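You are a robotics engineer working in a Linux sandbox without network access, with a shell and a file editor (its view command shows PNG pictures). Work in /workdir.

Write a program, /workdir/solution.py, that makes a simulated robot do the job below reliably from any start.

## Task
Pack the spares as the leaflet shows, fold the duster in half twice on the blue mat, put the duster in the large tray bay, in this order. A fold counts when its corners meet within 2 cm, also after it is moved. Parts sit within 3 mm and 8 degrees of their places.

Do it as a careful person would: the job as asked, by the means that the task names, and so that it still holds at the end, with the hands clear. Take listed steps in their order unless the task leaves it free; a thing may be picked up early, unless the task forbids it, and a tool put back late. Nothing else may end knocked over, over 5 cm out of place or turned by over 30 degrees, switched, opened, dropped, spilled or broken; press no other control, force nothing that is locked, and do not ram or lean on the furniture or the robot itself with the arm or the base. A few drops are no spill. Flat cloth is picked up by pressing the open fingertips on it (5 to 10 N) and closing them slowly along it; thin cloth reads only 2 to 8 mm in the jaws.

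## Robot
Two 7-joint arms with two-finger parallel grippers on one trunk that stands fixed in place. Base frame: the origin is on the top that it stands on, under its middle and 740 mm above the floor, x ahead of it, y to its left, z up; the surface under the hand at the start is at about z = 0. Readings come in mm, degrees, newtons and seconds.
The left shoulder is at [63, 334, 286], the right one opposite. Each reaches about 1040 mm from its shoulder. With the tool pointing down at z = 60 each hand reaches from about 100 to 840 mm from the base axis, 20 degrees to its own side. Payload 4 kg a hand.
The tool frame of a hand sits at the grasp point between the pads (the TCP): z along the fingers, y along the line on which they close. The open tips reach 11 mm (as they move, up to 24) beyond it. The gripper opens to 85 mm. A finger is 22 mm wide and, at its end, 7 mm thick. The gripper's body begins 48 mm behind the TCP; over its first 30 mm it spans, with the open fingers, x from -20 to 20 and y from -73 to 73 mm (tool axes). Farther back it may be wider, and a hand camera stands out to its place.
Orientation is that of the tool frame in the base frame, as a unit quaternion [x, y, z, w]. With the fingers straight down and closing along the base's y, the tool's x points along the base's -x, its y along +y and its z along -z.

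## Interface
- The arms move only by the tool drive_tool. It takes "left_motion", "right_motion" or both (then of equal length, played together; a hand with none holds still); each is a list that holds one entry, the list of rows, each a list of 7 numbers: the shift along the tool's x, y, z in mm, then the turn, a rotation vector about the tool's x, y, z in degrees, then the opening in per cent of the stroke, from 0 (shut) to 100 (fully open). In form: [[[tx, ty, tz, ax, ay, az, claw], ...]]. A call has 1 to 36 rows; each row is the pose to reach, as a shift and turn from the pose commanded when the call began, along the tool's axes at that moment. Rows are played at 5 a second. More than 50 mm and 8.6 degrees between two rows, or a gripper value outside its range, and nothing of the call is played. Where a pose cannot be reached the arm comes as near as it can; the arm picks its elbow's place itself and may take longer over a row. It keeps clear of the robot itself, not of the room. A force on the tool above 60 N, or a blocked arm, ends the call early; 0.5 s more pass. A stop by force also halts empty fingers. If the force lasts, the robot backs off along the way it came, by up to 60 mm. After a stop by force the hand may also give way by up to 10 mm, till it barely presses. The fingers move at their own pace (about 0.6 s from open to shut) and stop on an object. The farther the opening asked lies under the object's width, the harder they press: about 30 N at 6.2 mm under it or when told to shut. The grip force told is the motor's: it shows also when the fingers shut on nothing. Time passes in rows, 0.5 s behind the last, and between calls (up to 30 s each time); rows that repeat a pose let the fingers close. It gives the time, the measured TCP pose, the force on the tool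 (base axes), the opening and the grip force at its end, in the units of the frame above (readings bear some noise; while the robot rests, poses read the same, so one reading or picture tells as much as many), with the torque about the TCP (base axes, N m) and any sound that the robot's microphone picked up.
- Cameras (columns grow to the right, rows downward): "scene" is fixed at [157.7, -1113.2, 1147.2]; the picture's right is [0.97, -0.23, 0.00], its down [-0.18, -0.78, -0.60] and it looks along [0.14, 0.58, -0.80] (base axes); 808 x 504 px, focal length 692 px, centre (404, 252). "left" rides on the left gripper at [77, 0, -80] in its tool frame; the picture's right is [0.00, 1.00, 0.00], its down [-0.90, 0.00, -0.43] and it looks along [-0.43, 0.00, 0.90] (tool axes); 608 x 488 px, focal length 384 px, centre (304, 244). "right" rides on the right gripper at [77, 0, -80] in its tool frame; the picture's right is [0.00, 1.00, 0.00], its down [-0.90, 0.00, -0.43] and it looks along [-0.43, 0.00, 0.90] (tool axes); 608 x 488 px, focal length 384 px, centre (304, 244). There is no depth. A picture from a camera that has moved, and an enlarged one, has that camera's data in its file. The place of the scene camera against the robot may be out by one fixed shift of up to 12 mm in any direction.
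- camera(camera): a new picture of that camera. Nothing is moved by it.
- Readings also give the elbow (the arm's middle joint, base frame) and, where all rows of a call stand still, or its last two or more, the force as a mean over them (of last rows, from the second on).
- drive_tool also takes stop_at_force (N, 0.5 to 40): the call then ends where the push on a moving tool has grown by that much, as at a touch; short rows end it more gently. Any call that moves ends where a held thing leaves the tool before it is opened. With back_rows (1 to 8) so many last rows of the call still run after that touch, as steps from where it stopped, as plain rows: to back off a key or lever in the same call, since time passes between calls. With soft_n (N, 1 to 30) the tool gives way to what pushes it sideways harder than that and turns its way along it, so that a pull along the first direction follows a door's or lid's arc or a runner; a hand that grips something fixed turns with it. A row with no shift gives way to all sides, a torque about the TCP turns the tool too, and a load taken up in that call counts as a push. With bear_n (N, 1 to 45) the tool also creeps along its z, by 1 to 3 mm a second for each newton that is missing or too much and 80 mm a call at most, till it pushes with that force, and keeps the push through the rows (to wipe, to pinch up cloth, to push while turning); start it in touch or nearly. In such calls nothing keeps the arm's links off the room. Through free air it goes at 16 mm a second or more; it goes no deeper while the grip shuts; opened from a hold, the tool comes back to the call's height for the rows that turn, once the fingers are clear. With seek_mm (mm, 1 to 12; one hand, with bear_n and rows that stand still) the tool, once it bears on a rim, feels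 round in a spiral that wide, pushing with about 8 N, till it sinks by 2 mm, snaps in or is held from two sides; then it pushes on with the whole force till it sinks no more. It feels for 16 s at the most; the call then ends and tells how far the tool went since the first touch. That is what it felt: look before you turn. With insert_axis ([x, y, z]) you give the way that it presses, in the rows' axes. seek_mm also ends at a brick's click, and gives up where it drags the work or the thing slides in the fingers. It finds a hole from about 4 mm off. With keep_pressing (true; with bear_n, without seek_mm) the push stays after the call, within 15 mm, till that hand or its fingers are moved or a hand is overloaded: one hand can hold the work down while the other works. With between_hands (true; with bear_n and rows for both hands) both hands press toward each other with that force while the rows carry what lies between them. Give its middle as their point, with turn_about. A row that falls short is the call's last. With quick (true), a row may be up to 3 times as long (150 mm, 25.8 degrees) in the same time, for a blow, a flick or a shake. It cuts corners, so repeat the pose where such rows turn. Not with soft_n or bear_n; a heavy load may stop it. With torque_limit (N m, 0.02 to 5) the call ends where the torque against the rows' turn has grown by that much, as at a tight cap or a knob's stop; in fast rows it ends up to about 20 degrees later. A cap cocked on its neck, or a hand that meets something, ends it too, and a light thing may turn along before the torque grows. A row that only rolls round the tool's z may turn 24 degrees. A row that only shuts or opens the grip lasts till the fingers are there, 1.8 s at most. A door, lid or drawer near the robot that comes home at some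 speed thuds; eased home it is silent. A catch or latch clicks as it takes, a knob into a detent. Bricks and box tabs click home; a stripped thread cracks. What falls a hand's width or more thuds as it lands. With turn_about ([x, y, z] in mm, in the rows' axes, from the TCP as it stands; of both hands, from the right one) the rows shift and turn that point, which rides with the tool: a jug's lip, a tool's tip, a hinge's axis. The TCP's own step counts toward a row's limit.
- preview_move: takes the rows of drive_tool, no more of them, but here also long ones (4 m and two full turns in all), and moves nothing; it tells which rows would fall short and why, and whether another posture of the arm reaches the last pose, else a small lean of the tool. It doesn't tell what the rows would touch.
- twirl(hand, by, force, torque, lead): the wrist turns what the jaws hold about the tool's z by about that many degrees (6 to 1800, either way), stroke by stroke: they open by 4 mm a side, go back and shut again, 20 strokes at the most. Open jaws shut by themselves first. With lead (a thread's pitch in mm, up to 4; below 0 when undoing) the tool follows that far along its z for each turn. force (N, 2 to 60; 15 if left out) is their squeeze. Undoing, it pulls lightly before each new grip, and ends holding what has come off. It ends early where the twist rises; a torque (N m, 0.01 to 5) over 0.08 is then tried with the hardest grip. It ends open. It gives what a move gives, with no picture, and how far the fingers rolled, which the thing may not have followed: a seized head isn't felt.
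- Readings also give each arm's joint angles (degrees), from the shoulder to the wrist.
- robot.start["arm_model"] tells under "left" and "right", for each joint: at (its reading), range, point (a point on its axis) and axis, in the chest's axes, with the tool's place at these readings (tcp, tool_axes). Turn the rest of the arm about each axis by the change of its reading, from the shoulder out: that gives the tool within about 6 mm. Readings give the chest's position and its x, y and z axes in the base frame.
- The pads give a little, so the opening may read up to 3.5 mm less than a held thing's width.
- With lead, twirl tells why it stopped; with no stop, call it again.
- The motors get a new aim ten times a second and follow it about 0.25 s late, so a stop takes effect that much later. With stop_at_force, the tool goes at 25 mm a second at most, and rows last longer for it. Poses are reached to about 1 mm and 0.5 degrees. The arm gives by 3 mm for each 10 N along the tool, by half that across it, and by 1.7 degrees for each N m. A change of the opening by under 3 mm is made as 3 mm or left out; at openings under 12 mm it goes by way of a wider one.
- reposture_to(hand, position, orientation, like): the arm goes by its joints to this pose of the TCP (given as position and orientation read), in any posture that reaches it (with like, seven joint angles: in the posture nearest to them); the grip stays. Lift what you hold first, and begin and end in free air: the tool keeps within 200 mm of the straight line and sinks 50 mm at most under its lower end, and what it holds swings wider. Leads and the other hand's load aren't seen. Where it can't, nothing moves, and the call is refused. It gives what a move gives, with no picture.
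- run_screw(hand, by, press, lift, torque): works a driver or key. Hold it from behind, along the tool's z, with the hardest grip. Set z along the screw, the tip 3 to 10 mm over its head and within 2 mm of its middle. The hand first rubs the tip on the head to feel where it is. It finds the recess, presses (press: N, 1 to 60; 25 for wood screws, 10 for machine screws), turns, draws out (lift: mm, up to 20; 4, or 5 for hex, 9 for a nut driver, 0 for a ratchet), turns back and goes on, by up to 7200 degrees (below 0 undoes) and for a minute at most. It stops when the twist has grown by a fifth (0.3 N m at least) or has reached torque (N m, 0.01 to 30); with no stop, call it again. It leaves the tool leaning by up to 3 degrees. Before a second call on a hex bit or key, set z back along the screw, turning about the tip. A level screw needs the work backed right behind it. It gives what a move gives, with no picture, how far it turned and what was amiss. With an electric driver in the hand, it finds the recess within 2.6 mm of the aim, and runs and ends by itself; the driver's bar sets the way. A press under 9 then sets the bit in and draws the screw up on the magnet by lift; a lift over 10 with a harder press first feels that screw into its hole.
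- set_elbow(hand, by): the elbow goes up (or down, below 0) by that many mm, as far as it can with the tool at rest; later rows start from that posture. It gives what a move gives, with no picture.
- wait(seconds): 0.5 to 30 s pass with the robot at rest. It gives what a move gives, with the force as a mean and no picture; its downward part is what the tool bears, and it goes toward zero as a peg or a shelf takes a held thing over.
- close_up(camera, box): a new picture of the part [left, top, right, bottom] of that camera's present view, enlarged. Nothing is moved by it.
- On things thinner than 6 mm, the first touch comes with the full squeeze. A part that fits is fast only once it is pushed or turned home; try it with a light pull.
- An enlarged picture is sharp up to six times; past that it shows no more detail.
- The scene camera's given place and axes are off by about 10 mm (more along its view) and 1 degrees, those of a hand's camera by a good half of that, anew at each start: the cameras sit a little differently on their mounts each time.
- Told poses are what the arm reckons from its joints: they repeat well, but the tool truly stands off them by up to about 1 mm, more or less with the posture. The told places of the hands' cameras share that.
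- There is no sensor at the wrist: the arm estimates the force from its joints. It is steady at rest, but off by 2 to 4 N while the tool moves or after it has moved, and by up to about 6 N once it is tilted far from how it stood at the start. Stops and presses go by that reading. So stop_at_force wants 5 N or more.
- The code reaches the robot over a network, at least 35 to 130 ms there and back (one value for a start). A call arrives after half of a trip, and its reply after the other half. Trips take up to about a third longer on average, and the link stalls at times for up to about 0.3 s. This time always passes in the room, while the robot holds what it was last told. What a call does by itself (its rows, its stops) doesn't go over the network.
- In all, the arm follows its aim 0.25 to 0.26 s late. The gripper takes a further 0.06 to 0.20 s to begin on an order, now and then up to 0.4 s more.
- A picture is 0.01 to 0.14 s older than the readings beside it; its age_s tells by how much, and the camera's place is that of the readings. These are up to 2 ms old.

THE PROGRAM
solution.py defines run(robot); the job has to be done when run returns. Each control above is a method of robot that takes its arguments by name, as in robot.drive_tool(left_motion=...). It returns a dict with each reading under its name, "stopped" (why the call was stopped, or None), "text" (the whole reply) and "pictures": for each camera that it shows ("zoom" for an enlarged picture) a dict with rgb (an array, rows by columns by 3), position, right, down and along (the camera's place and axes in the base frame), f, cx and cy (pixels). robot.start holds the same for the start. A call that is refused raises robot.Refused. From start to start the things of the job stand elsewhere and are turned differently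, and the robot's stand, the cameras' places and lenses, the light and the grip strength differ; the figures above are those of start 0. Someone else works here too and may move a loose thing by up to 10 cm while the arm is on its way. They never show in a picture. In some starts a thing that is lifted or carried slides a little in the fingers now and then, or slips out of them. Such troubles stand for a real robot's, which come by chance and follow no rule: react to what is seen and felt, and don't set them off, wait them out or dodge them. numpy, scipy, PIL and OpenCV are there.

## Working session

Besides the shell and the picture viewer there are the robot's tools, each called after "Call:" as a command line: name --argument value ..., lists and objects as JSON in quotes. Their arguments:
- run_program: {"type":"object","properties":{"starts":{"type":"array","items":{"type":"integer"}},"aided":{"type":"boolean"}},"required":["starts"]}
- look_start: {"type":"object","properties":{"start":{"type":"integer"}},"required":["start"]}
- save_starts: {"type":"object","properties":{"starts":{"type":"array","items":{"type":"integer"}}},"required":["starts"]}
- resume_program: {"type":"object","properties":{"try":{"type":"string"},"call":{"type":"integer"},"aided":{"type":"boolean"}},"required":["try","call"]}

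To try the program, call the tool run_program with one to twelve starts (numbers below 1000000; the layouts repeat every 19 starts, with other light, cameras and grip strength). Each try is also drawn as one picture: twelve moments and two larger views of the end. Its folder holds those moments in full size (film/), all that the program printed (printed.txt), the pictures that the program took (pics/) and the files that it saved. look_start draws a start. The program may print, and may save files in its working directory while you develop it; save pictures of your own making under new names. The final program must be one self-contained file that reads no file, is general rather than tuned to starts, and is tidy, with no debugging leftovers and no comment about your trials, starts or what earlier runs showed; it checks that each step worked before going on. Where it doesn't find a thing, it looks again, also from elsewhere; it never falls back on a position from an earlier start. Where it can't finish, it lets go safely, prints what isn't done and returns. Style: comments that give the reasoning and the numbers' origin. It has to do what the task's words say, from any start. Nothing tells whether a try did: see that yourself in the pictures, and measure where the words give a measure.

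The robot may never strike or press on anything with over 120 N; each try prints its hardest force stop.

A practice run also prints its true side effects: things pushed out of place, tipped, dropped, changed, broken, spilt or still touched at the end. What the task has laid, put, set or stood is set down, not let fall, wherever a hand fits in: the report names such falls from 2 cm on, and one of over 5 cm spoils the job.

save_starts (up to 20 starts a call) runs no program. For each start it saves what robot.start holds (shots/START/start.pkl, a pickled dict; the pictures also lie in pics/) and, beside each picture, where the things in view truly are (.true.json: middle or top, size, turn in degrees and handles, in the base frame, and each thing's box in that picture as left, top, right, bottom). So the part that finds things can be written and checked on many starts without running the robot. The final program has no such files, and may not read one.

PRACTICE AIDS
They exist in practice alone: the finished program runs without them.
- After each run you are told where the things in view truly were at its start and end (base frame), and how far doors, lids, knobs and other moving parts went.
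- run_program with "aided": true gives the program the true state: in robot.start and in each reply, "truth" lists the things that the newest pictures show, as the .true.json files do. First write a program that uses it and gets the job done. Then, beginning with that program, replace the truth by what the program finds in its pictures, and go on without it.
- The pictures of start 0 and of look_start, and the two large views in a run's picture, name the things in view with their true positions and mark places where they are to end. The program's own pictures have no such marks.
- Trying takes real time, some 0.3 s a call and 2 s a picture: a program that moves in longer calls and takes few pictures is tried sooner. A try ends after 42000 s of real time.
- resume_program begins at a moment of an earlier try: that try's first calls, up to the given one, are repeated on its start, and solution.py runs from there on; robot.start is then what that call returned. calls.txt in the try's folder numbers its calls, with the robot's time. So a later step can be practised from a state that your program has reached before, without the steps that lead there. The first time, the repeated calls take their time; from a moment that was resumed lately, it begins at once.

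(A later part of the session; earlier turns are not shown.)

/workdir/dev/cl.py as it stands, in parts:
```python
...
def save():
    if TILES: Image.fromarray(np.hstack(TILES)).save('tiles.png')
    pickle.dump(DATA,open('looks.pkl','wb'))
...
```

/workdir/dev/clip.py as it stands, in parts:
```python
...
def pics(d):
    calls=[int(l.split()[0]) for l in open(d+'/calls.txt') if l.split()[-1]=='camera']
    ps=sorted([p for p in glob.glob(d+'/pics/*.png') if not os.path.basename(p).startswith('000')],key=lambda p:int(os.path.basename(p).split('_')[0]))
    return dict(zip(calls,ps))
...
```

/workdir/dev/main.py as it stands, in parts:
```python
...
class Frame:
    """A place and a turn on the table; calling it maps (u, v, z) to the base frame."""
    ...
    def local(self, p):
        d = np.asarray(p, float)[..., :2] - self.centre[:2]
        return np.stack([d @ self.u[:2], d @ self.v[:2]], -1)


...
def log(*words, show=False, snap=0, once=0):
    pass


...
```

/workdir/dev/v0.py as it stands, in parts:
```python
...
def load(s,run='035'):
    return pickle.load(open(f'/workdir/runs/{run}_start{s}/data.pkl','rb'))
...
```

```bash
cd /workdir && sed -n '/ FLAT /,$p' runs/201_start110/log.txt | grep -v " truth" | cut -c1-190; cat dev/story.py; cat dev/sp.py
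```

```text
[197]  FLAT 468 158,-69,4 148,208,14 -108,207,8 -112,-63,4 |384
[199]   mid left 134.41 -136.98 [-73.   67.5]
[200]   mid right 137.75 -137.87 [126.2  69.3]
[202]   plumb True True 11
[209]   pinched ('l', 28, 6.8) ('r', 28, 2.0)
[212]   held 2 2
[217]  measure [276.3 139.1 270.4 134.1] [5.6 4.8 1.5 1.8] 4.41 True 166,155,14 160,158,15 -104,158,16 -99,149,12 |270
[219]   corner 0 [172.2 160.1] [163.  151.1] [167.6 152.1] 166,155,14 160,158,15 -104,158,16 -99,149,12 |270
[221]   corner 1 [-104.   161.7] [-101.3  156. ] [-102.5  155.2] 166,155,14 160,158,15 -104,158,16 -99,149,12 |270
[221]  HALF [ 4.6  1.1  3.2 -0. ]
[228]   taken 61 16.09 5.2 133,145,18 131,143,19 -104,158,16 -99,149,12 |238
[234]   turned 35 -97,138,37 -98,147,32 -104,157,16 -101,152,12 |29
[238]   smoothed -97,138,37 -98,147,32 -104,157,16 -101,152,12 |29
[242]   smoothed -97,138,37 -98,147,32 -104,157,16 -101,152,12 |29
[244]   corner 1 [-104.   161.7] [-116.7  159.3] [-118.   158.1] -120,159,8 -121,152,7 -106,159,8 -105,156,6 |17
[244]  APART left 5.85 11.66 -120,159,8 -121,152,7 -106,159,8 -105,156,6 |17
[249]   felt [-101.9  158.8] 3.7 3.6 -121,161,7 -122,156,7 -106,159,7 -106,156,5 |17
[251]  measure [135.9 142.1 148.7 139.7] [ 3.2  1.  11.2  0.9] 8.88 True -121,161,7 -122,156,7 -106,159,7 -106,156,5 |17
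[256]   arched -121,161,7 -122,156,7 -106,159,7 -106,156,5 |17
[259]   taken 77 0 7.5 -118,157,10 -120,155,9 -104,159,8 -105,156,6 |17
[262]   gate 7.2 123,30,5 121,27,4 143,20,5 123,7,7 |25
[263]   landed 7.2 123,30,5 121,27,4 143,20,5 123,7,7 |25
[266]   opened 287,0,11 288,-2,10 304,-1,8 282,-29,11 |35
[270]   patted 287,0,11 288,-2,10 304,-1,8 282,-29,11 |35
[272]  measure [124.5 141.  140.9 138.6] [0.6 1.5 6.9 0.3] 5.41 True 283,-1,12 284,-2,11 299,-2,8 281,-26,11 |30
[274]   corner 1 [289.   -1.3] [284.9  -2.2] [284.4  -2.5] 283,-1,12 284,-2,11 299,-2,8 281,-26,11 |30
[276]  APART right 0.59 4.18 5.53 -26.32 283,-1,12 284,-2,11 299,-2,8 281,-26,11 |30
[276]  VERDICT True 629
"""story.py glob out: per attempt a row: flat, half fold first, half fold last, first corner after turn, last corner"""
import sys; sys.path.insert(0,'/workdir/dev')
from clip import *
def cs(l): return np.array([[float(x) for x in m] for m in re.findall(r'(-?\d+),(-?\d+),(-?\d+)',l)])
def tile(d,m,c,l,centre,half,name):
    c=max(k for k in m if k<=c and 'scene' not in m[k]); v,b,h=view(d,m[c]); mat=M.Frame(*b['mat']); S=300
    st=2*half/S; im=v.plan(v.rgb,M.Frame(mat(*centre),mat.yaw),6,half,st)
    im=np.ascontiguousarray(np.uint8(np.clip(np.rot90(im),0,255)))[:S,:S].copy()
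    for p,col in zip(cs(l),((255,0,0),(0,160,0),(0,0,255),(0,0,0))):
        cv2.circle(im,(int(S/2+(p[0]-centre[0])/st),int(S/2-(p[1]-centre[1])/st)),2,col,-1)
    cv2.putText(im,name,(3,14),0,.5,(255,255,255),1); return cv2.resize(im,(S,S))
rows=[]
for d in [d for g in sys.argv[1].split(',') for d in sorted(glob.glob('/workdir/runs/'+g))]:
    m=pics(d); L=open(d+'/log.txt').read().split('\n'); num=lambda l:int(l[1:l.index(']')])
    for i in [i for i,l in enumerate(L) if ' FLAT ' in l]:
        seg=L[i:]; seg=seg[:next((k for k,l in enumerate(seg) if 'REDO' in l or 'APART left' in l),len(seg)-1)+1]
        me=[l for l in seg if ' measure ' in l]; t=next((k for k,l in enumerate(seg) if ' turned ' in l),None)
        if not me: continue
        n=d.split('start')[1]+'@'+str(num(seg[0]))
        r=[tile(d,m,num(seg[0]),seg[0],(30,65),175,n),tile(d,m,num(me[0]),me[0],(30,85),175,''),tile(d,m,num(me[-1]),me[-1],(30,85),175,'')]
        co=[l for l in seg[t:] if ' corner ' in l] if t else []
        r+=[tile(d,m,num(l),l,(-50,110),100,'') for l in (co[0],co[-1])] if co else [0*r[0]]*2
        rows.append(np.hstack(r))
for k in range(0,len(rows),5): Image.fromarray(np.vstack(rows[k:k+5])).save(f'/workdir/tmp/{sys.argv[2]}{k//5}.png')
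print(len(rows))
import re,sys,glob
for f in sorted(glob.glob(f'/workdir/runs/{sys.argv[1]}/log.txt'),key=lambda f:int(re.search(r'start(\d+)',f).group(1))):
    print(re.search(r'start(\d+)',f).group(1), end=': '); last=None
    for l in open(f):
        n=[float(x) for x in re.findall(r'-?\d+\.?\d*',l)][1:]
        if 'flat?' in l:
            t=f'{n[0]:.2f}'[1:] if n[0]<.995 else '1'
            if n[0]>.88: t+=f'/{max(n[5:9]):.0f}/{min(n[1:5]):.0f}'
            if t!=last: print(t,end=' ')
            last=t
        elif ' pair' in l: print('P'+('f' if min(n[6],n[8])>130 else 'n' if max(n[6],n[8])<20 else ''),end=' '); last=None
        elif ' drag' in l: print('D',end=' '); last=None
        elif ' tail' in l: print('t',end=' ')
        elif 'singly' in l: print('singly',end=' ')
        elif 'REDO' in l or 'FLAT' in l: print('\n   ',*l.split()[1:3],end=': ')
    print()
```

```bash
cd /workdir && for s in 109 111 113 115 117; do echo == $s; sed -n '/ HALF /,/REDO/p' runs/201_start$s/log.txt | grep -v " truth\|smoothed\|measure" | head -14 | cut -c1-170; done; python3 dev/story.py '201_start109,201_start110,201_start111,201_start113,201_start115,201_start117,201_start107' s201
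```

```text
== 109
[109]  HALF [0. 0. 0. 0.]
[116]   taken 61 19 5.6 143,131,11 142,151,37 -102,155,7 -103,157,5 |247
[122]   turned 35 -36,149,18 -114,157,5 -106,155,5 -103,157,4 |80
[132]   corner 1 [-103.5  162.9] [-88.4 156. ] [-114.9  160.2] -101,145,10 -113,159,6 -106,155,5 -103,157,4 |19
[137]   drawn [-16.2   5.6] -110,150,8 -122,160,4 -109,155,5 -103,157,4 |19
[139]   corner 1 [-103.5  162.9] [-103.5  163. ] [-122.9  162.1] -110,150,8 -122,160,4 -109,155,5 -103,157,4 |19
[139]  APART left 8.28 15.84 -110,150,8 -122,160,4 -109,155,5 -103,157,4 |19
[139]  REDO 288
[287]  HALF [-3.7  0.  -5.3 -2.7]
[294]   taken 61 21.34 4 140,135,4 122,152,41 -101,157,6 -107,155,6 |248
[300]   turned 35 -47,153,21 -116,146,4 -106,157,5 -107,155,5 |72
[310]   corner 1 [-106.4  163.2] [-131.   155.4] [-120.9  162.2] -128,154,18 -121,160,4 -106,157,4 -107,155,4 |27
[315]   drawn [14.2  5.3] -115,162,22 -120,159,4 -106,157,4 -107,155,4 |21
[317]   corner 1 [-106.4  163.2] [-117.4  164.7] [-121.4  161.7] -115,162,22 -120,159,4 -106,157,4 -107,155,4 |21
== 111
[221]  HALF [-2.  -0.  -2.9 -5.6]
[228]   taken 61 20.28 5.3 121,140,15 133,139,15 -106,155,9 -108,149,4 |242
[229]   ?? cannot fall short: row 2, 3 (row 2: joint 4 at its end (1 is at the shoulder); short by 6.0 mm and 1.0 degrees; another posture of the arm reaches the last pos
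[235]   turned 20 -92,140,18 -101,137,38 -106,155,8 -108,149,4 |37
[245]   corner 1 [-111.4  157.5] [-120.1  155.3] [-137.2  148. ] -112,141,8 -133,150,17 -106,157,4 -108,149,4 |31
[250]   drawn [7.7 0. ] -109,143,9 -133,148,18 -106,157,4 -108,149,4 |31
[252]   corner 1 [-111.4  157.5] [-114.6  155.6] [-137.7  147. ] -109,143,9 -133,148,18 -106,157,4 -108,149,4 |31
[252]  APART left 4.89 24.01 -109,143,9 -133,148,18 -106,157,4 -108,149,4 |31
[252]  REDO 588
[401]  HALF [ -7.5   0.  -10.7 -13. ]
[406]   evened 1 [-5.1 -0.5] 169,152,9 174,154,11 -98,157,13 -102,154,12 |276
[410]   corner 0 [172.5 157.3] [169.4 152.7] [170.4 152.3] 169,152,9 174,154,11 -98,157,13 -102,154,12 |276
[412]   corner 1 [-105.3  157.5] [-101.9  154. ] [-104.9  151.9] 169,152,9 174,154,11 -98,157,13 -102,154,12 |276
[412]  HALF [ -7.6   1.   -4.6 -13.5]
== 113
[215]  HALF [-2.3  0.  -3.2 -1.8]
[222]   taken 61 20.42 3.2 128,132,5 109,154,51 -103,159,7 -106,158,4 |235
[228]   turned 35 -110,142,33 -125,162,8 -108,158,6 -106,158,4 |35
[238]   corner 1 [-106.2  163. ] [-115.7  148.2] [-126.7  164.4] -116,143,33 -127,163,6 -108,158,6 -106,158,4 |36
[243]   drawn [ 6.2 13. ] -113,153,32 -125,167,5 -107,159,6 -106,158,4 |33
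[245]   corner 1 [-106.2  163. ] [-109.8  158.4] [-125.2  168.4] -113,153,32 -125,167,5 -107,159,6 -106,158,4 |33
[245]  APART left 5.54 16.72 -113,153,32 -125,167,5 -107,159,6 -106,158,4 |33
[245]  REDO 561
== 115
[180]  HALF [ 4.9  0.5  3.4 -0. ]
[187]   taken 61 15.9 3.6 145,133,4 111,154,32 -99,154,16 -101,156,5 |248
[193]   turned 35 -102,156,40 -111,157,4 -100,158,8 -102,156,4 |37
[203]   corner 1 [-103.9  160.2] [-127.6  160.5] [-128.9  160.6] -112,160,27 -111,161,4 -100,158,6 -102,156,4 |25
[208]   drawn [19.9  0. ] -93,166,23 -107,166,4 -97,159,8 -102,156,4 |24
[210]   corner 1 [-103.9  160.2] [-106.4  166.3] [-104.4  168.2] -93,166,23 -107,166,4 -97,159,8 -102,156,4 |24
[215]   drawn [-2.6 -5.6] -102,160,25 -106,167,4 -98,158,8 -102,156,4 |23
[217]   corner 1 [-103.9  160.2] [-113.5  164. ] [-114.4  163.7] -102,160,25 -106,167,4 -98,158,8 -102,156,4 |23
[217]  APART left 8.16 11.35 -102,160,25 -106,167,4 -98,158,8 -102,156,4 |23
[222]   felt [-101.   156.7] -0.1 0 -102,160,25 -106,167,4 -98,158,8 -102,156,4 |23
[222]  REDO 474
== 117
[129]  HALF [-31.1   0.  -44.4 -16.1]
[134]   evened 1 [-20.1  -2. ] 161,157,6 173,157,6 -77,156,4 -114,139,10 |288
[138]   corner 0 [173.6 158.3] [171.5 156.3] [173.  155.3] 161,157,6 173,157,6 -77,156,4 -114,139,10 |288
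[140]   corner 1 [-113.8  163. ] [-91.1 152. ] [-114.1  136.5] 161,157,6 173,157,6 -77,156,4 -114,139,10 |288
[140]  HALF [-30.5  -1.2 -22.9 -16.9]
[145]   evened 1 [-14.   -1.4] 161,157,6 171,159,7 -92,154,4 -115,139,9 |287
[149]   corner 0 [171.1 157.9] [170.1 157. ] [169.6 157.5] 161,157,6 171,159,7 -92,154,4 -115,139,9 |287
[151]   corner 1 [-112.4  162.8] [-103.8  151.7] [-88.9 164.5] 161,157,6 171,159,7 -92,154,4 -115,139,9 |287
[151]  HALF [-29.1  -1.8 -10.2 -16.4]
[151]  unfold
[159]   pinched ('r', 30, 10.1) ('l', 30, 6.6)
[162]   held 2.4 10.1
[164]  REDO 363
[249]  HALF [ -8.7  -0.  -12.5   3.3]
11
```

View /workdir/tmp/s2010.png

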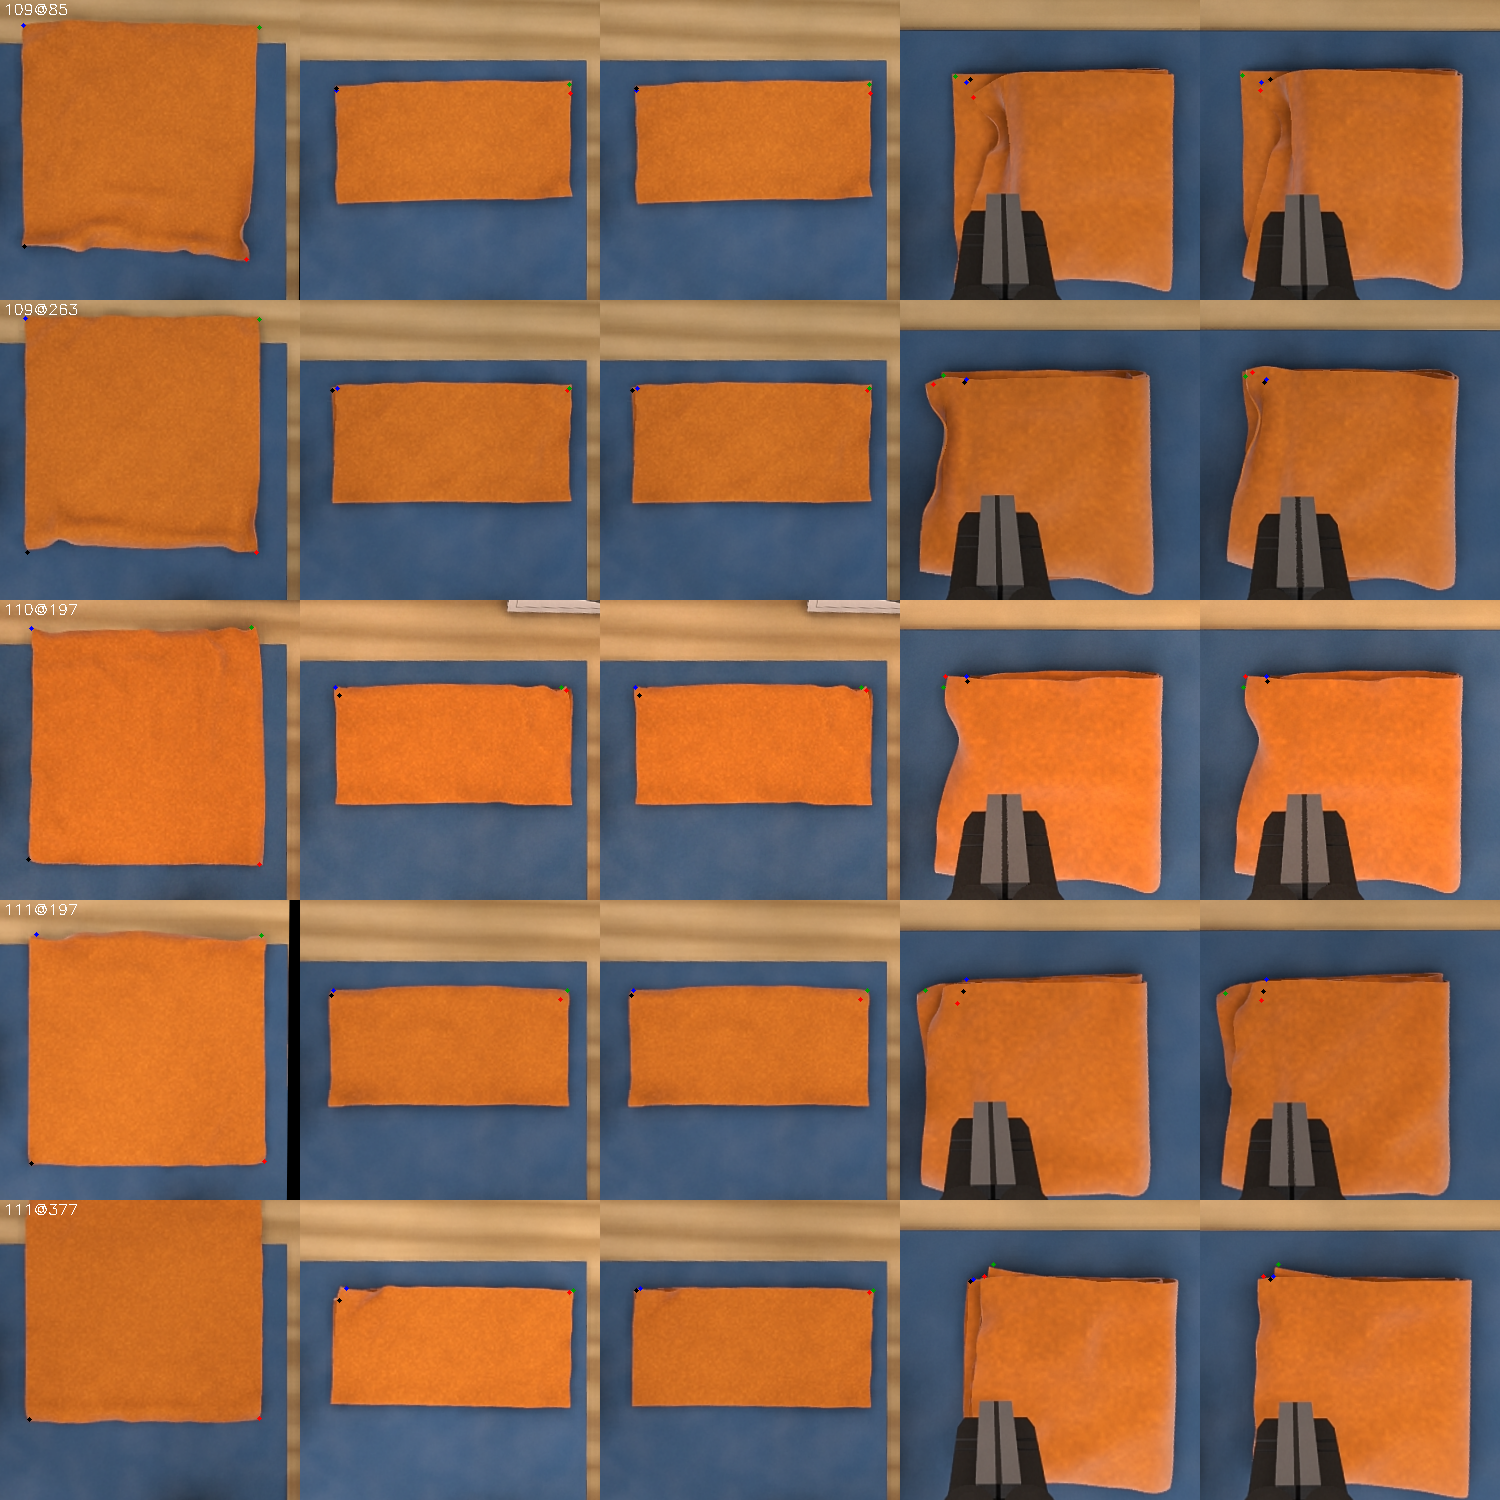

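```bash
cd /workdir && grep -h "felt" runs/199_*/log.txt runs/200_*/log.txt | cut -c1-150; awk '$1>=216 && $1<=223' runs/201_start115/joints.txt; sed -n '217,223p' runs/201_start115/calls.txt; grep '^\[2\(18\|19\|20\|21\)\]' runs/201_start115/log.txt; awk '$1>=244 && $1<=249' runs/201_start110/joints.txt; for s in 108 109 111 116; do sed -n '/ felt /,/VERDICT/p' runs/201_start$s/log.txt | grep "taken\|gate\|opened\|APART\|corner\|measure" | cut -c1-150; done
```

```text
[163]   felt [-94.9 152.1] [4.2 4.3 3.9] -105,154,12 -104,163,12 -109,157,4 -99,159,4 |11
[235]   felt [-94.  152.1] [4.2 4.  3.5] -107,159,23 -111,164,7 -103,155,5 -100,156,4 |20
[219]   felt [-101.5  164.8] [3.3 3.9 4. ] -92,164,20 -119,168,16 -112,172,8 -109,142,4 |32
[160]   felt [-104.6  156.6] [4.  3.9 3.6] -112,157,16 -115,162,9 -110,159,5 -108,158,4 |13
[170]   felt [-92.1 148.3] [3.8 4.1 3.3] -106,156,12 -107,161,4 -92,159,5 -94,155,4 |16
[177]   felt [-83.2 175.7] [3.5 3.5 3.4] -97,184,14 -105,192,6 -84,185,5 -95,158,4 |36
[178]   felt [-100.1  151.7] [3.9 3.9 3.7] -106,153,23 -114,163,14 -116,156,12 -108,153,4 |19
[195]   felt [-98.5 156.8] [4.  4.4 4.1] -109,158,20 -113,157,15 -108,159,4 -95,145,6 |24
[156]   felt [-116.2  153.1] [3.4 4.  4.5] -125,159,12 -110,154,6 -117,152,5 -112,154,4 |17
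[212]   felt [-100.4  155.7] 4.2 3.8 -109,169,16 -107,172,15 -105,159,5 -98,171,7 |16
[207]   felt [-99.9 155.2] 4.1 3.9 -114,156,14 -107,165,17 -107,158,4 -98,156,4 |18
[416]   felt [-107.1  139.3] 3.9 4.3 -120,148,18 -119,151,4 -113,143,5 -92,138,5 |32
[203]   felt [-121.8  154. ] 3.7 3.8 -131,157,14 -134,156,9 -127,152,7 -122,156,6 |12
[227]   felt [-99.4 158.5] 3.7 3.9 -106,158,11 -115,151,10 -99,141,5 -101,170,13 |31
[182]   felt [-103.7  150. ] 3.9 3.6 -109,157,14 -110,157,13 -105,159,5 -106,156,4 |10
216 136 -36 110 : 125 42 70 117 133 -57 -172 | 419 -471 329 : -14 10 10 91 -2 79 -21
218 132 -22 102 : 126 42 71 121 131 -55 -175 | 419 -471 329 : -14 10 10 91 -2 79 -21
219 133 -22 102 : 126 43 71 120 131 -55 -175 | 419 -471 329 : -14 10 10 91 -2 79 -21
220 133 -22 102 : 126 42 71 120 131 -55 -175 | 419 -471 329 : -14 10 10 91 -2 79 -21
221 133 -22 110 : 127 42 74 120 132 -57 -175 | 419 -471 329 : -14 10 10 91 -2 79 -21
223 131 -76 444 : 140 40 118 77 138 -105 -172 | 419 -471 329 : -14 10 10 91 -2 79 -21
217 469.7 s camera
218 470.9 s drive_tool
219 471.9 s drive_tool
220 472.8 s drive_tool
221 473.6 s drive_tool
222 473.7 s camera
223 476.0 s drive_tool
245 123 44 27 : 76 32 -1 135 3 13 -80 | 418 -470 330 : 0 10 26 91 -5 79 -18
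246 165 10 31 : 70 34 -2 127 3 19 -74 | 418 -470 330 : 0 10 26 91 -5 79 -18
247 165 -13 31 : 72 35 -2 123 2 22 -75 | 418 -470 330 : 0 10 26 91 -5 79 -18
248 165 -12 111 : 71 24 -2 119 2 37 -74 | 418 -470 330 : 0 10 26 91 -5 79 -18
[234]  measure [141.9 138.4 148.3 144.1] [4.1 0.7 2.5 4.3] 3.49 True -121,158,12 -122,159,5 -110,148,6 -95,153,6 |27
[242]   taken 77 0 10.9 -116,159,14 -118,158,5 -108,147,7 -94,154,5 |24
[245]   gate 5.9 126,30,5 123,29,4 128,17,9 133,14,10 |18
[249]   opened 297,5,15 295,2,10 306,-5,9 302,-7,8 |14
[255]  measure [133.4 140.9 127.4 138.4] [2.9 0.9 4.1 0.9] 6.34 True 294,5,13 292,2,8 304,-5,8 301,-7,7 |15
[257]   corner 1 [293.7   5.2] [293.5   3.7] [291.5   1.8] 294,5,13 292,2,8 304,-5,8 301,-7,7 |15
[259]  APART right 2.72 1.47 5.74 -15.52 294,5,13 292,2,8 304,-5,8 301,-7,7 |15
[324]  measure [131.8 150.8 156.8 135.4] [ 0.3  0.6 22.2  0.9] 15.71 True -120,164,18 -121,160,4 -105,157,5 -107,155,4 |21
[332]   taken 77 0 7.3 -120,162,17 -122,160,4 -105,157,5 -107,155,4 |20
[335]   gate 7.3 120,30,8 121,27,4 133,14,5 131,12,4 |22
[339]   opened 295,2,20 293,1,5 307,-7,6 304,-8,5 |20
[345]  measure [130.4 148.8 144.6 137.4] [ 0.8  1.1 14.4  0.6] 11.65 True 294,2,20 292,2,5 306,-6,6 303,-8,5 |20
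[347]   corner 1 [299.1   4. ] [295.4   2.7] [293.5   1.8] 294,2,20 292,2,5 306,-6,6 303,-8,5 |20
[349]  APART right 2.11 3.94 12.55 -13.85 294,2,20 292,2,5 306,-6,6 303,-8,5 |20
[449]  measure [136.2 142.6 141.5 137.9] [1.  3.7 9.9 0.4] 7.62 True -107,159,15 -98,167,12 -101,159,6 -103,157,5 |13
[457]   taken 77 0 7.9 -109,157,16 -103,164,13 -102,158,5 -103,157,4 |13
[460]   gate 7.7 123,36,9 127,39,9 125,30,5 123,29,4 |12
[464]   opened 294,2,20 295,7,15 290,-1,9 288,-1,8 |14
[470]  measure [133.9 143.3 131.8 135.5] [0.3 5.1 3.  0.3] 4.93 True 293,2,21 295,7,15 290,-1,10 288,-1,8 |14
[472]   corner 1 [290.   10.7] [294.8   2.4] [289.4  -0.3] 293,2,21 295,7,15 290,-1,10 288,-1,8 |14
[474]  APART right 5.97 9.64 14.66 -22.18 293,2,21 295,7,15 290,-1,10 288,-1,8 |14
[190]  measure [142.8 139.9 140.2 139.7] [3.4 3.8 3.3 0.7] 3.26 True -110,155,16 -116,156,7 -97,159,9 -102,155,4 |20
[199]   taken 77 0 6.4 -111,140,22 -119,152,8 -99,156,10 -101,154,4 |25
[202]   gate 6 127,32,11 122,38,5 139,36,13 139,34,4 |19
[206]   opened 295,-9,20 284,-4,10 302,-3,11 297,-7,5 |18
[212]  measure [125.5 139.5 111.9 141.2] [7.  2.3 2.6 4.7] 6.83 True 301,-4,19 288,-2,10 307,-1,11 302,-4,5 |18
[214]   corner 1 [289.1   0.4] [297.5  -6.6] [287.6  -2.7] 301,-4,19 288,-2,10 307,-1,11 302,-4,5 |18
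[216]  APART right 10.68 10.94 10.98 -24.86 301,-4,19 288,-2,10 307,-1,11 302,-4,5 |18
```

```bash
cd /workdir && cat > /tmp/b.py <<'E'
import sys; sys.path.insert(0,'/workdir/dev')
from clip import *
rows=[]
for s in (110,109,108):
    d=f'/workdir/runs/201_start{s}'; m=pics(d); L=open(d+'/log.txt').read().split('\n')
    n=[int(l[1:l.index(']')]) for l in L if 'APART right' in l][0]
    ks=sorted(k for k in m if k<=n and 'right' in m[k])[-3:]
    rows.append(np.hstack([np.array(Image.open(m[k]).convert('RGB'))[60:400,80:528] for k in ks]))
Image.fromarray(np.vstack(rows)).save('/workdir/tmp/bay201.png')
E
python3 /tmp/b.py
```

```text
(no output)
```

View /workdir/tmp/bay201.png

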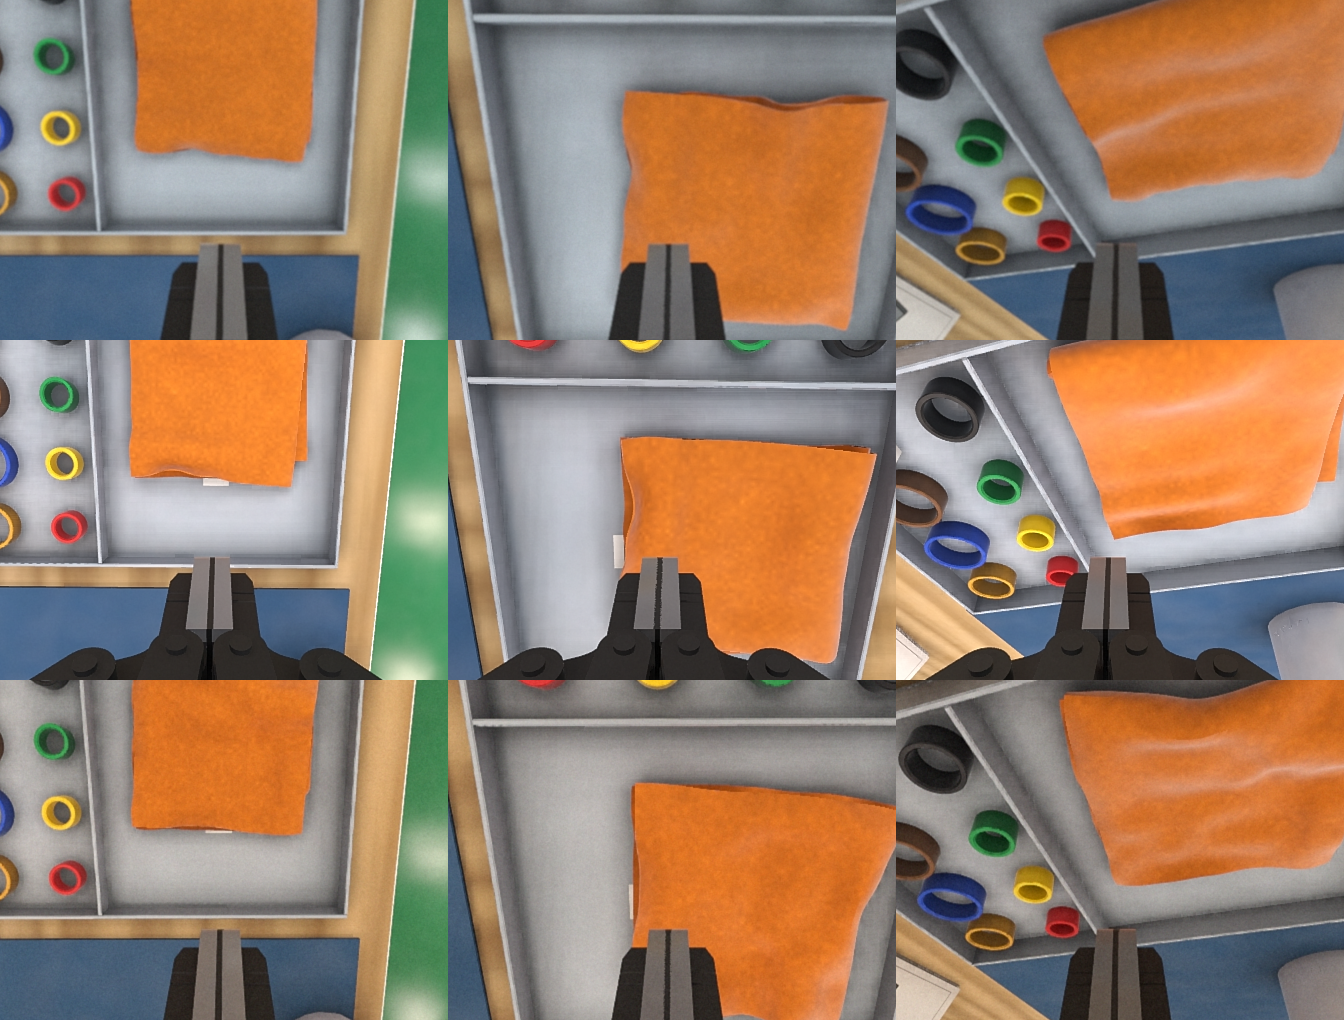

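```bash
cd /workdir && for b in 200 201; do echo $b $(cat runs/${b}_*/log.txt | grep -c "no stroke") $(cat runs/${b}_*/log.txt | grep -c " rolled") $(cat runs/${b}_*/log.txt | grep -c "singly"); done; grep -h '!!' runs/201_*/log.txt | sed 's/^\[[0-9]*\]//; s/-\?[0-9.]\+/N/g' | cut -c1-110| sort | uniq -c | sort -rn | head -8; grep -v "pinched\|held\|taut\|!!" runs/201_start114/log.txt | sed -n '/^\[13[0-9]\]/,$p' | grep -v "flat?" | cut -c1-120 | head -60; python3 - <<'E'
import glob,numpy as np,re
for f in sorted(glob.glob('/workdir/runs/20[01]_*/joints.txt')):
    J=np.array([[float(x) for x in l.replace('|',' ').replace(':',' ').split()] for l in open(f)])
    a=J[(abs(J[:,8])>80)|(abs(J[:,10])>165)]; b=J[abs(J[:,20])>168]
    if len(a) or len(b): print(f[14:27],'L',a[:,0].astype(int)[[0,-1]] if len(a) else '',len(a),'R',len(b))
import pickle,sys; sys.path.insert(0,'/workdir/dev'); import main as M
for d in sorted(glob.glob('/workdir/runs/199_*')+glob.glob('/workdir/runs/20[01]_*')):
    L=open(d+'/log.txt').read().split('\n'); b=pickle.load(open(d+'/bench.pkl','rb'))
    for l in L:
        if 'APART right' in l:
            c=[float(x) for x in re.findall(r'(-?\d+),(-?\d+),(-?\d+)',l)[0]]; print(M.Frame(*b['tray']).local(M.Frame(*b['mat'])(*c)).round(),end=' ')
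E
```

```text
200 2 53 8
201 2 57 7
     17    !! stopped in row N (right hand): the held thing left the tool; the commanded pose is now the measured one
      3    !! stopped in row N (left hand): the held thing left the tool; the commanded pose is now the measured one
      2    !! stopped in row N (left hand): the arm was blocked (hand on the other arm); the commanded pose is now the
      1    !! right F [ N N N]
      1    !! right F [ N  N N]
      1    !! left F [N  N N]
      1    !! left F [N  N  N] right F [N N  N]
      1    !! left F [N  N  N] right F [N  N  N]
[132]  truth -57,203,5 167,198,10 167,-52,5 -89,-47,4 |354
[136]   rolled 9.42 -57,203,5 167,198,10 167,-52,5 -89,-47,4 |354
[138]  truth -57,203,5 173,207,7 167,-52,5 -89,-47,4 |365
[143]   untucked 19.57 -57,203,5 173,207,7 167,-52,5 -89,-47,4 |365
[145]  truth -57,203,5 173,207,7 168,-53,4 -50,-24,4 |341
[146]  pair 1.92 0.85 0.76 0 30 [172.9 184.8] [162.6  -5.8] 42 42 11
[146]   same 1
[162]  truth -106,-68,12 -89,196,11 157,194,1 142,-55,7 |371
[166]   rolled 9.94 -106,-68,12 -89,196,11 157,194,1 142,-55,7 |371
[170]   rolled 13.91 -106,-68,12 -89,196,11 157,194,1 142,-55,7 |371
[172]  truth -106,-68,13 -93,202,5 160,192,1 153,-57,4 |372
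[177]   untucked 17.91 -106,-68,13 -93,202,5 160,192,1 153,-57,4 |372
[179]  truth -106,-68,13 -93,202,5 160,192,1 126,-30,4 |372
[183]   rolled 12.24 -106,-68,13 -93,202,5 160,192,1 126,-30,4 |372
[184]   ?? cannot fall short: row 2, 3, 4, 5 (row 2: the arm would meet the robot's body; short by 20.0 mm and 0.0 degre
[188]   rolled 14.63 -106,-68,13 -93,202,5 160,192,1 126,-30,4 |372
[193]   rolled 27.94 -106,-68,13 -93,202,5 160,192,1 126,-30,4 |372
[195]  truth -68,-95,12 -55,167,12 204,159,1 150,-65,4 |372
[196]  pair 2.86 0.87 0.79 30 0 [ -7.3 159.5] [187.6 154.6] 135 135 0
[196]   same 1
[212]  truth -115,-65,12 -102,208,6 156,196,1 141,-50,8 |376
[216]   rolled 9.23 -115,-65,12 -102,208,6 156,196,1 141,-50,8 |376
[218]  truth -114,-64,12 -106,209,7 156,196,1 141,-50,8 |375
[219]  pair 2.52 0.86 0.72 0 0 [-82.5 -60.4] [120.9 -56.7] 131 142 26
[219]   same -1
[237]  truth -89,-58,9 -65,216,7 201,190,1 160,-47,6 |382
[239]  truth -89,-58,9 -65,216,7 201,190,1 160,-47,6 |382
[243]   smoothed -89,-58,9 -65,216,7 201,190,1 160,-47,6 |382
[245]  truth -82,-58,10 -64,214,7 203,190,1 162,-49,4 |378
[249]   rolled 10.35 -82,-58,10 -64,214,7 203,190,1 162,-49,4 |378
[250]   ?? cannot fall short: row 5 (row 5: joint 4 at its end (1 is at the shoulder); short by 23.0 mm and 0.0 degrees;
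[251]   ?? cannot fall short: row 5 (row 5: joint 4 at its end (1 is at the shoulder); short by 23.0 mm and 0.0 degrees;
[252]   ?? cannot fall short: row 5 (row 5: joint 4 at its end (1 is at the shoulder); short by 23.0 mm and 0.0 degrees;
[258]   rolled 26.46 -82,-58,10 -64,214,7 203,190,1 162,-49,4 |378
[261]  truth -82,-58,10 -64,214,7 203,190,1 163,-50,4 |378
[262]   ?? cannot fall short: row 4, 5 (row 4: joint 4 at its end (1 is at the shoulder); short by 7.0 mm and 0.0 degree
[263]   ?? cannot fall short: row 4, 5 (row 4: joint 4 at its end (1 is at the shoulder); short by 7.0 mm and 0.0 degree
[264]   ?? cannot fall short: row 4, 5 (row 4: joint 4 at its end (1 is at the shoulder); short by 7.0 mm and 0.0 degree
[270]   rolled 31.28 -82,-58,10 -64,214,7 203,190,1 163,-50,4 |378
[273]  truth -79,-61,10 -55,209,7 212,184,1 164,-52,4 |381
[274]  pair 3.22 0.84 0.78 0 30 [-30.5 202.4] [163.7 184.8] 128 129 0
[274]   flip -1
[290]  truth -113,210,2 -109,-62,13 153,-57,16 138,187,18 |377
[294]   smoothed -113,210,2 -109,-62,13 153,-57,16 138,187,18 |377
[296]  truth -113,210,2 -109,-62,13 153,-57,16 148,194,11 |377
[300]   rolled 12 -113,210,2 -109,-62,13 153,-57,16 148,194,11 |377
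[304]   rolled 8.97 -113,210,2 -109,-62,13 153,-57,16 148,194,11 |377
[306]  truth -117,205,5 -120,-71,7 152,-59,16 149,192,7 |377
[311]   untucked 13.4 -117,205,5 -120,-71,7 152,-59,16 149,192,7 |377
[313]  truth -117,205,5 -120,-71,7 152,-59,16 129,177,4 |377
[318]   rolled 29.72 -117,205,5 -120,-71,7 152,-59,16 129,177,4 |377
[322]   rolled 9.44 -117,205,5 -120,-71,7 152,-59,16 129,177,4 |377
[324]  truth -95,226,1 -82,-50,7 175,-45,16 136,183,4 |382
[325]  pair 2.99 0.85 0.88 0 30 [-86.8 203.3] [-82.7  12.9] 45 51 11
[325]   same -1
[346]  truth -105,-58,10 153,-50,17 135,204,13 -85,192,22 |355
[351]   untucked 14.01 -105,-58,10 153,-50,17 135,204,13 -85,192,22 |355
[353]  truth -104,-59,10 165,-50,12 136,205,13 -85,192,22 |356
[354]  pair 2.33 0.83 0.81 0 0 [133.5 174.2] [162.6 -14.6] 40 47 14
[354]   flip -1
200_start100/ L [180 435] 4 R 0
200_start101/ L [182 183] 2 R 3
200_start102/ L  0 R 2
200_start103/ L [282 385] 4 R 1
200_start104/ L [331 332] 2 R 5
200_start105/ L [384 385] 2 R 4
200_start106/ L [178 179] 2 R 2
200_start95/j L  0 R 3
200_start96/j L [145 366] 4 R 2
200_start97/j L [157 339] 3 R 9
200_start98/j L [289 359] 51 R 1
200_start99/j L [190 352] 4 R 1
201_start107/ L [172 312] 4 R 1
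201_start108/ L [207 208] 2 R 2
201_start109/ L [297 298] 2 R 4
201_start110/ L [231 232] 2 R 1
201_start111/ L [422 423] 2 R 7
201_start113/ L [225 226] 2 R 5
201_start114/ L [187 187] 1 R 2
201_start115/ L [190 245] 38 R 2
201_start116/ L  0 R 1
201_start117/ L [278 279] 2 R 0
201_start118/ L  0 R 6
[-36.   6.] [-36.  -0.] [-29.  -3.] [-32.   4.] [-38.   3.] [-31.  10.] [-30.   3.] [-26.  10.] [-32.   4.] [-30.   1.] [-35.  -1.] [-32.   5.] [-43.  -6.] [-39.   1.] [-38.   9.] [-37.   8.] [-45.   4.] [-39.   5.] [-30.  -2.] 
```

```bash
cd /workdir && grep -B5 -A3 "hand on the other arm" runs/201_*/log.txt | cut -c10-200 | grep -v "flat?"; cat > /tmp/u.py <<'E'
import glob,re,numpy as np
def cs(l): return np.array([[float(x) for x in m] for m in re.findall(r'(-?\d+),(-?\d+),(-?\d+)',l)])
for kind in ('untucked','rolled','smoothed'):
  R=[]
  for f in sorted(glob.glob('/workdir/runs/19[789]_*/log.txt')+glob.glob('/workdir/runs/20*_*/log.txt')):
    L=open(f).read().split('\n'); on=True; pend=[]
    for l in L:
        if ' FLAT ' in l: on=False
        if 'REDO' in l: on=True; pend=[]
        if on and ' '+kind in l: pend.append(l)
        if ' truth ' in l and pend:
            A,B=cs(pend[0]),cs(l)
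            if len(A)==4==len(B):
                g=np.linalg.norm((B-B.mean(0))[:,:2],axis=1)-np.linalg.norm((A-A.mean(0))[:,:2],axis=1)
                ks=np.argsort(-abs(g))[:len(pend)]
                for k,p in zip(ks,pend): R.append((float(p.split()[2]) if kind!='smoothed' else 0,g[k]*4/3,A[k,2],B[k,2],A[k,1],len(pend)))
            pend=[]
  R=np.array(R); print(kind,len(R),'better',(R[:,1]>5).sum(),'worse',(R[:,1]<-5).sum())
  if kind=='untucked':
    for r in sorted(map(tuple,R)): print('%.0f:%+.0f(z%d v%d)'%(r[0],r[1],r[2],r[4]),end=' ')
    print()
E
python3 /tmp/u.py
```

```text
start115/log.txt-[224]  truth -102,156,4 -102,160,25 -106,167,4 -98,158,8 |23
start115/log.txt-[225]   ?? cannot fall short: row 1, 2, 3 (row 1: the arm would meet the robot's body; short by 49.0 mm and 6.0 degrees; another posture of the arm reaches the last pose)
start115/log.txt-[226]  drag left [ -2.5 133.1] 88.73
start115/log.txt-[231]   pinched ('l', 32, 4.4)
start115/log.txt:[235]   !! stopped in row 7 (left hand): the arm was blocked (hand on the other arm); the commanded pose is now the measured one
start115/log.txt:[237]   !! stopped in row 7 (left hand): the arm was blocked (hand on the other arm); the commanded pose is now the measured one
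start115/log.txt-[242]  truth 64,148,12 -7,51,14 -23,109,19 32,115,4 |120
start115/log.txt-[243]   ?? cannot fall short: row 1, 2, 3 (row 1: the arm would meet the robot's body; short by 146.0 mm and 26.0 degrees; another posture of the arm reaches the last pose)
untucked 117 better 69 worse 27
9:+8(z4 v-58) 9:+14(z5 v-61) 9:+8(z3 v206) 10:+17(z18 v-59) 10:+2(z4 v-85) 10:+9(z5 v189) 10:+11(z18 v203) 10:+29(z8 v-39) 10:+7(z4 v-55) 10:+11(z4 v190) 10:+5(z4 v180) 11:-1(z4 v-90) 11:+14(z4 v-61) 11:-3(z4 v-75) 11:+16(z3 v200) 12:-5(z4 v161) 12:-8(z1 v223) 12:-14(z4 v151) 12:-3(z4 v-59) 13:+39(z4 v181) 13:-51(z6 v-91) 13:+0(z4 v-82) 13:-25(z7 v192) 13:-27(z11 v-80) 14:-22(z4 v193) 14:+0(z1 v244) 14:-30(z5 v-81) 14:-2(z13 v173) 14:-2(z4 v-63) 14:+2(z4 v188) 14:+3(z2 v202) 14:+4(z4 v191) 14:+4(z8 v186) 14:+4(z4 v-80) 14:+5(z4 v194) 14:+7(z17 v188) 14:+7(z20 v159) 14:+7(z23 v-84) 14:+7(z10 v-75) 14:+8(z1 v213) 14:+8(z15 v-68) 14:+9(z1 v201) 14:+9(z4 v-74) 14:+10(z18 v186) 14:+10(z7 v197) 14:+10(z5 v-81) 14:+13(z4 v-65) 14:+14(z3 v190) 14:+18(z4 v188) 14:+21(z4 v-82) 14:+27(z22 v-60) 14:+8(z17 v-50) 14:+17(z1 v194) 14:+8(z4 v-51) 14:+14(z9 v206) 14:+13(z26 v-75) 14:+38(z4 v-34) 14:+16(z4 v171) 14:-54(z15 v175) 15:-60(z4 v-85) 15:+3(z6 v-70) 15:+19(z24 v185) 15:+39(z7 v210) 15:+12(z4 v-69) 15:+6(z1 v-122) 15:+7(z7 v-76) 15:+6(z15 v198) 15:+19(z10 v211) 15:+9(z23 v182) 15:+5(z18 v-47) 16:+5(z4 v-77) 16:+8(z4 v-68) 16:-62(z4 v-63) 16:-31(z4 v-82) 16:+34(z1 v189) 17:-6(z17 v167) 17:+3(z8 v-73) 17:+4(z4 v182) 17:+14(z4 v173) 17:-37(z4 v-50) 17:+36(z4 v-91) 17:+6(z22 v152) 17:+7(z16 v-59) 17:+53(z7 v162) 18:-24(z8 v226) 18:-27(z2 v208) 18:-41(z6 v-55) 18:+17(z4 v-59) 18:-38(z4 v-57) 18:+14(z4 v-83) 18:+20(z11 v-69) 18:+31(z4 v-42) 18:-5(z1 v138) 19:-8(z12 v190) 19:-22(z15 v194) 19:-23(z3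 v195) 19:+30(z4 v176) 19:-32(z19 v185) 20:-44(z4 v-47) 20:+3(z16 v199) 20:+6(z4 v180) 20:+22(z4 v172) 20:+28(z4 v-39) 20:+6(z4 v-50) 21:+14(z4 v-38) 21:+8(z18 v195) 22:+20(z1 v194) 22:+1(z18 v209) 22:-10(z12 v208) 23:+5(z19 v-83) 23:-5(z4 v-71) 23:-5(z17 v-86) 24:+12(z7 v-54) 25:+12(z10 v175) 26:+16(z13 v-73) 26:+21(z4 v174) 30:-12(z14 v-49) 
rolled 242 better 125 worse 40
smoothed 36 better 19 worse 12
```

```bash
cd /workdir && awk '$1>=188 && $1<=250 && ($1<200 || $1>232)' runs/201_start115/joints.txt | cut -d'|' -f1; echo; awk '$1>=287 && $1<=362 && ($1<300 || $1>352)' runs/200_start98/joints.txt | cut -d'|' -f1; echo; awk '$1>=229 && $1<=240' runs/201_start110/joints.txt | cut -d'|' -f1; python3 - <<'E'
import glob,numpy as np
A=np.vstack([np.array([[float(x) for x in l.replace('|',' ').replace(':',' ').split()] for l in open(f)]) for f in glob.glob('/workdir/runs/20[01]_*/joints.txt') if '115' not in f and 't98' not in f])
print(np.percentile(A[:,6],[0,.1,1,5,50,95,99,99.9,100]),np.percentile(A[:,8],[0,.1,1,5,50,95,99,99.9,100]))
E
```

```text
189 270 -158 67 : 48 52 -32 80 26 60 50 
190 150 -36 36 : 95 39 -3 142 124 34 -86 
191 150 -36 37 : 94 39 -3 142 124 34 -86 
192 115 -1 97 : 138 30 63 139 124 -19 -75 
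195 186 -75 57 : 99 52 50 98 137 -68 -77 
196 156 -46 44 : 108 45 51 116 130 -48 -72 
197 156 -46 90 : 111 40 56 114 137 -53 -77 
199 210 -49 58 : 96 51 51 101 137 -67 -71 
233 254 -208 359 : 94 54 93 44 115 -117 -176 
234 234 -158 299 : 107 54 96 70 123 -106 -163 
235 239 -150 301 : 108 53 97 73 124 -104 -162 
236 232 -152 299 : 108 54 96 72 124 -105 -162 
237 232 -149 298 : 108 53 96 73 123 -105 -162 
239 232 -149 298 : 108 53 96 73 123 -105 -162 
240 231 -150 298 : 108 54 96 73 124 -105 -162 
241 131 -74 445 : 142 37 115 78 142 -102 -174 
245 220 111 330 : 135 32 124 108 153 -91 -142 
246 220 110 330 : 55 -5 1 107 0 78 -9 
248 220 110 330 : 55 -5 1 107 0 78 -9 
249 220 110 330 : 55 -5 1 107 0 78 -9 
250 220 110 330 : 55 -5 1 107 0 78 -9 

288 302 -181 66 : 47 57 -35 72 30 65 51 
289 198 -77 38 : 79 41 -11 138 130 39 -80 
290 198 -77 38 : 79 41 -11 138 130 39 -80 
291 163 -41 98 : 125 32 58 132 126 -22 -71 
294 241 -124 58 : 90 56 46 82 139 -74 -80 
295 212 -95 45 : 99 49 48 103 134 -53 -75 
296 212 -95 90 : 101 45 51 101 139 -58 -78 
298 267 -98 58 : 87 55 47 85 140 -72 -75 
299 237 -69 45 : 96 48 48 106 134 -51 -70 
353 220 110 330 : 137 30 123 108 155 -89 -145 
354 170 -110 445 : 129 39 109 70 136 -105 -173 
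356 258 -125 466 : 109 38 100 58 133 -108 -170 
359 219 110 329 : 135 33 124 109 153 -91 -142 
360 220 110 330 : 54 -5 -0 107 0 78 -9 
362 220 110 330 : 54 -5 -0 107 0 78 -9 

230 272 -158 67 : 47 53 -36 80 30 61 48 
231 153 -38 38 : 89 39 -10 142 122 38 -82 
232 153 -38 38 : 89 39 -10 142 122 38 -82 
233 118 -2 98 : 83 20 -10 137 58 20 -12 
236 188 -77 58 : 46 50 -38 95 25 58 44 
237 159 -48 45 : 52 41 -32 113 32 38 31 
238 160 -49 90 : 48 36 -37 111 27 45 34 
240 213 -52 58 : 42 48 -37 98 25 57 47 
[-117.     -66.     -54.14   -42.     -14.       8.      24.      53.828
   65.   ] [-49.    -35.914 -14.     -5.     11.     40.     58.    125.742 129.   ]
```

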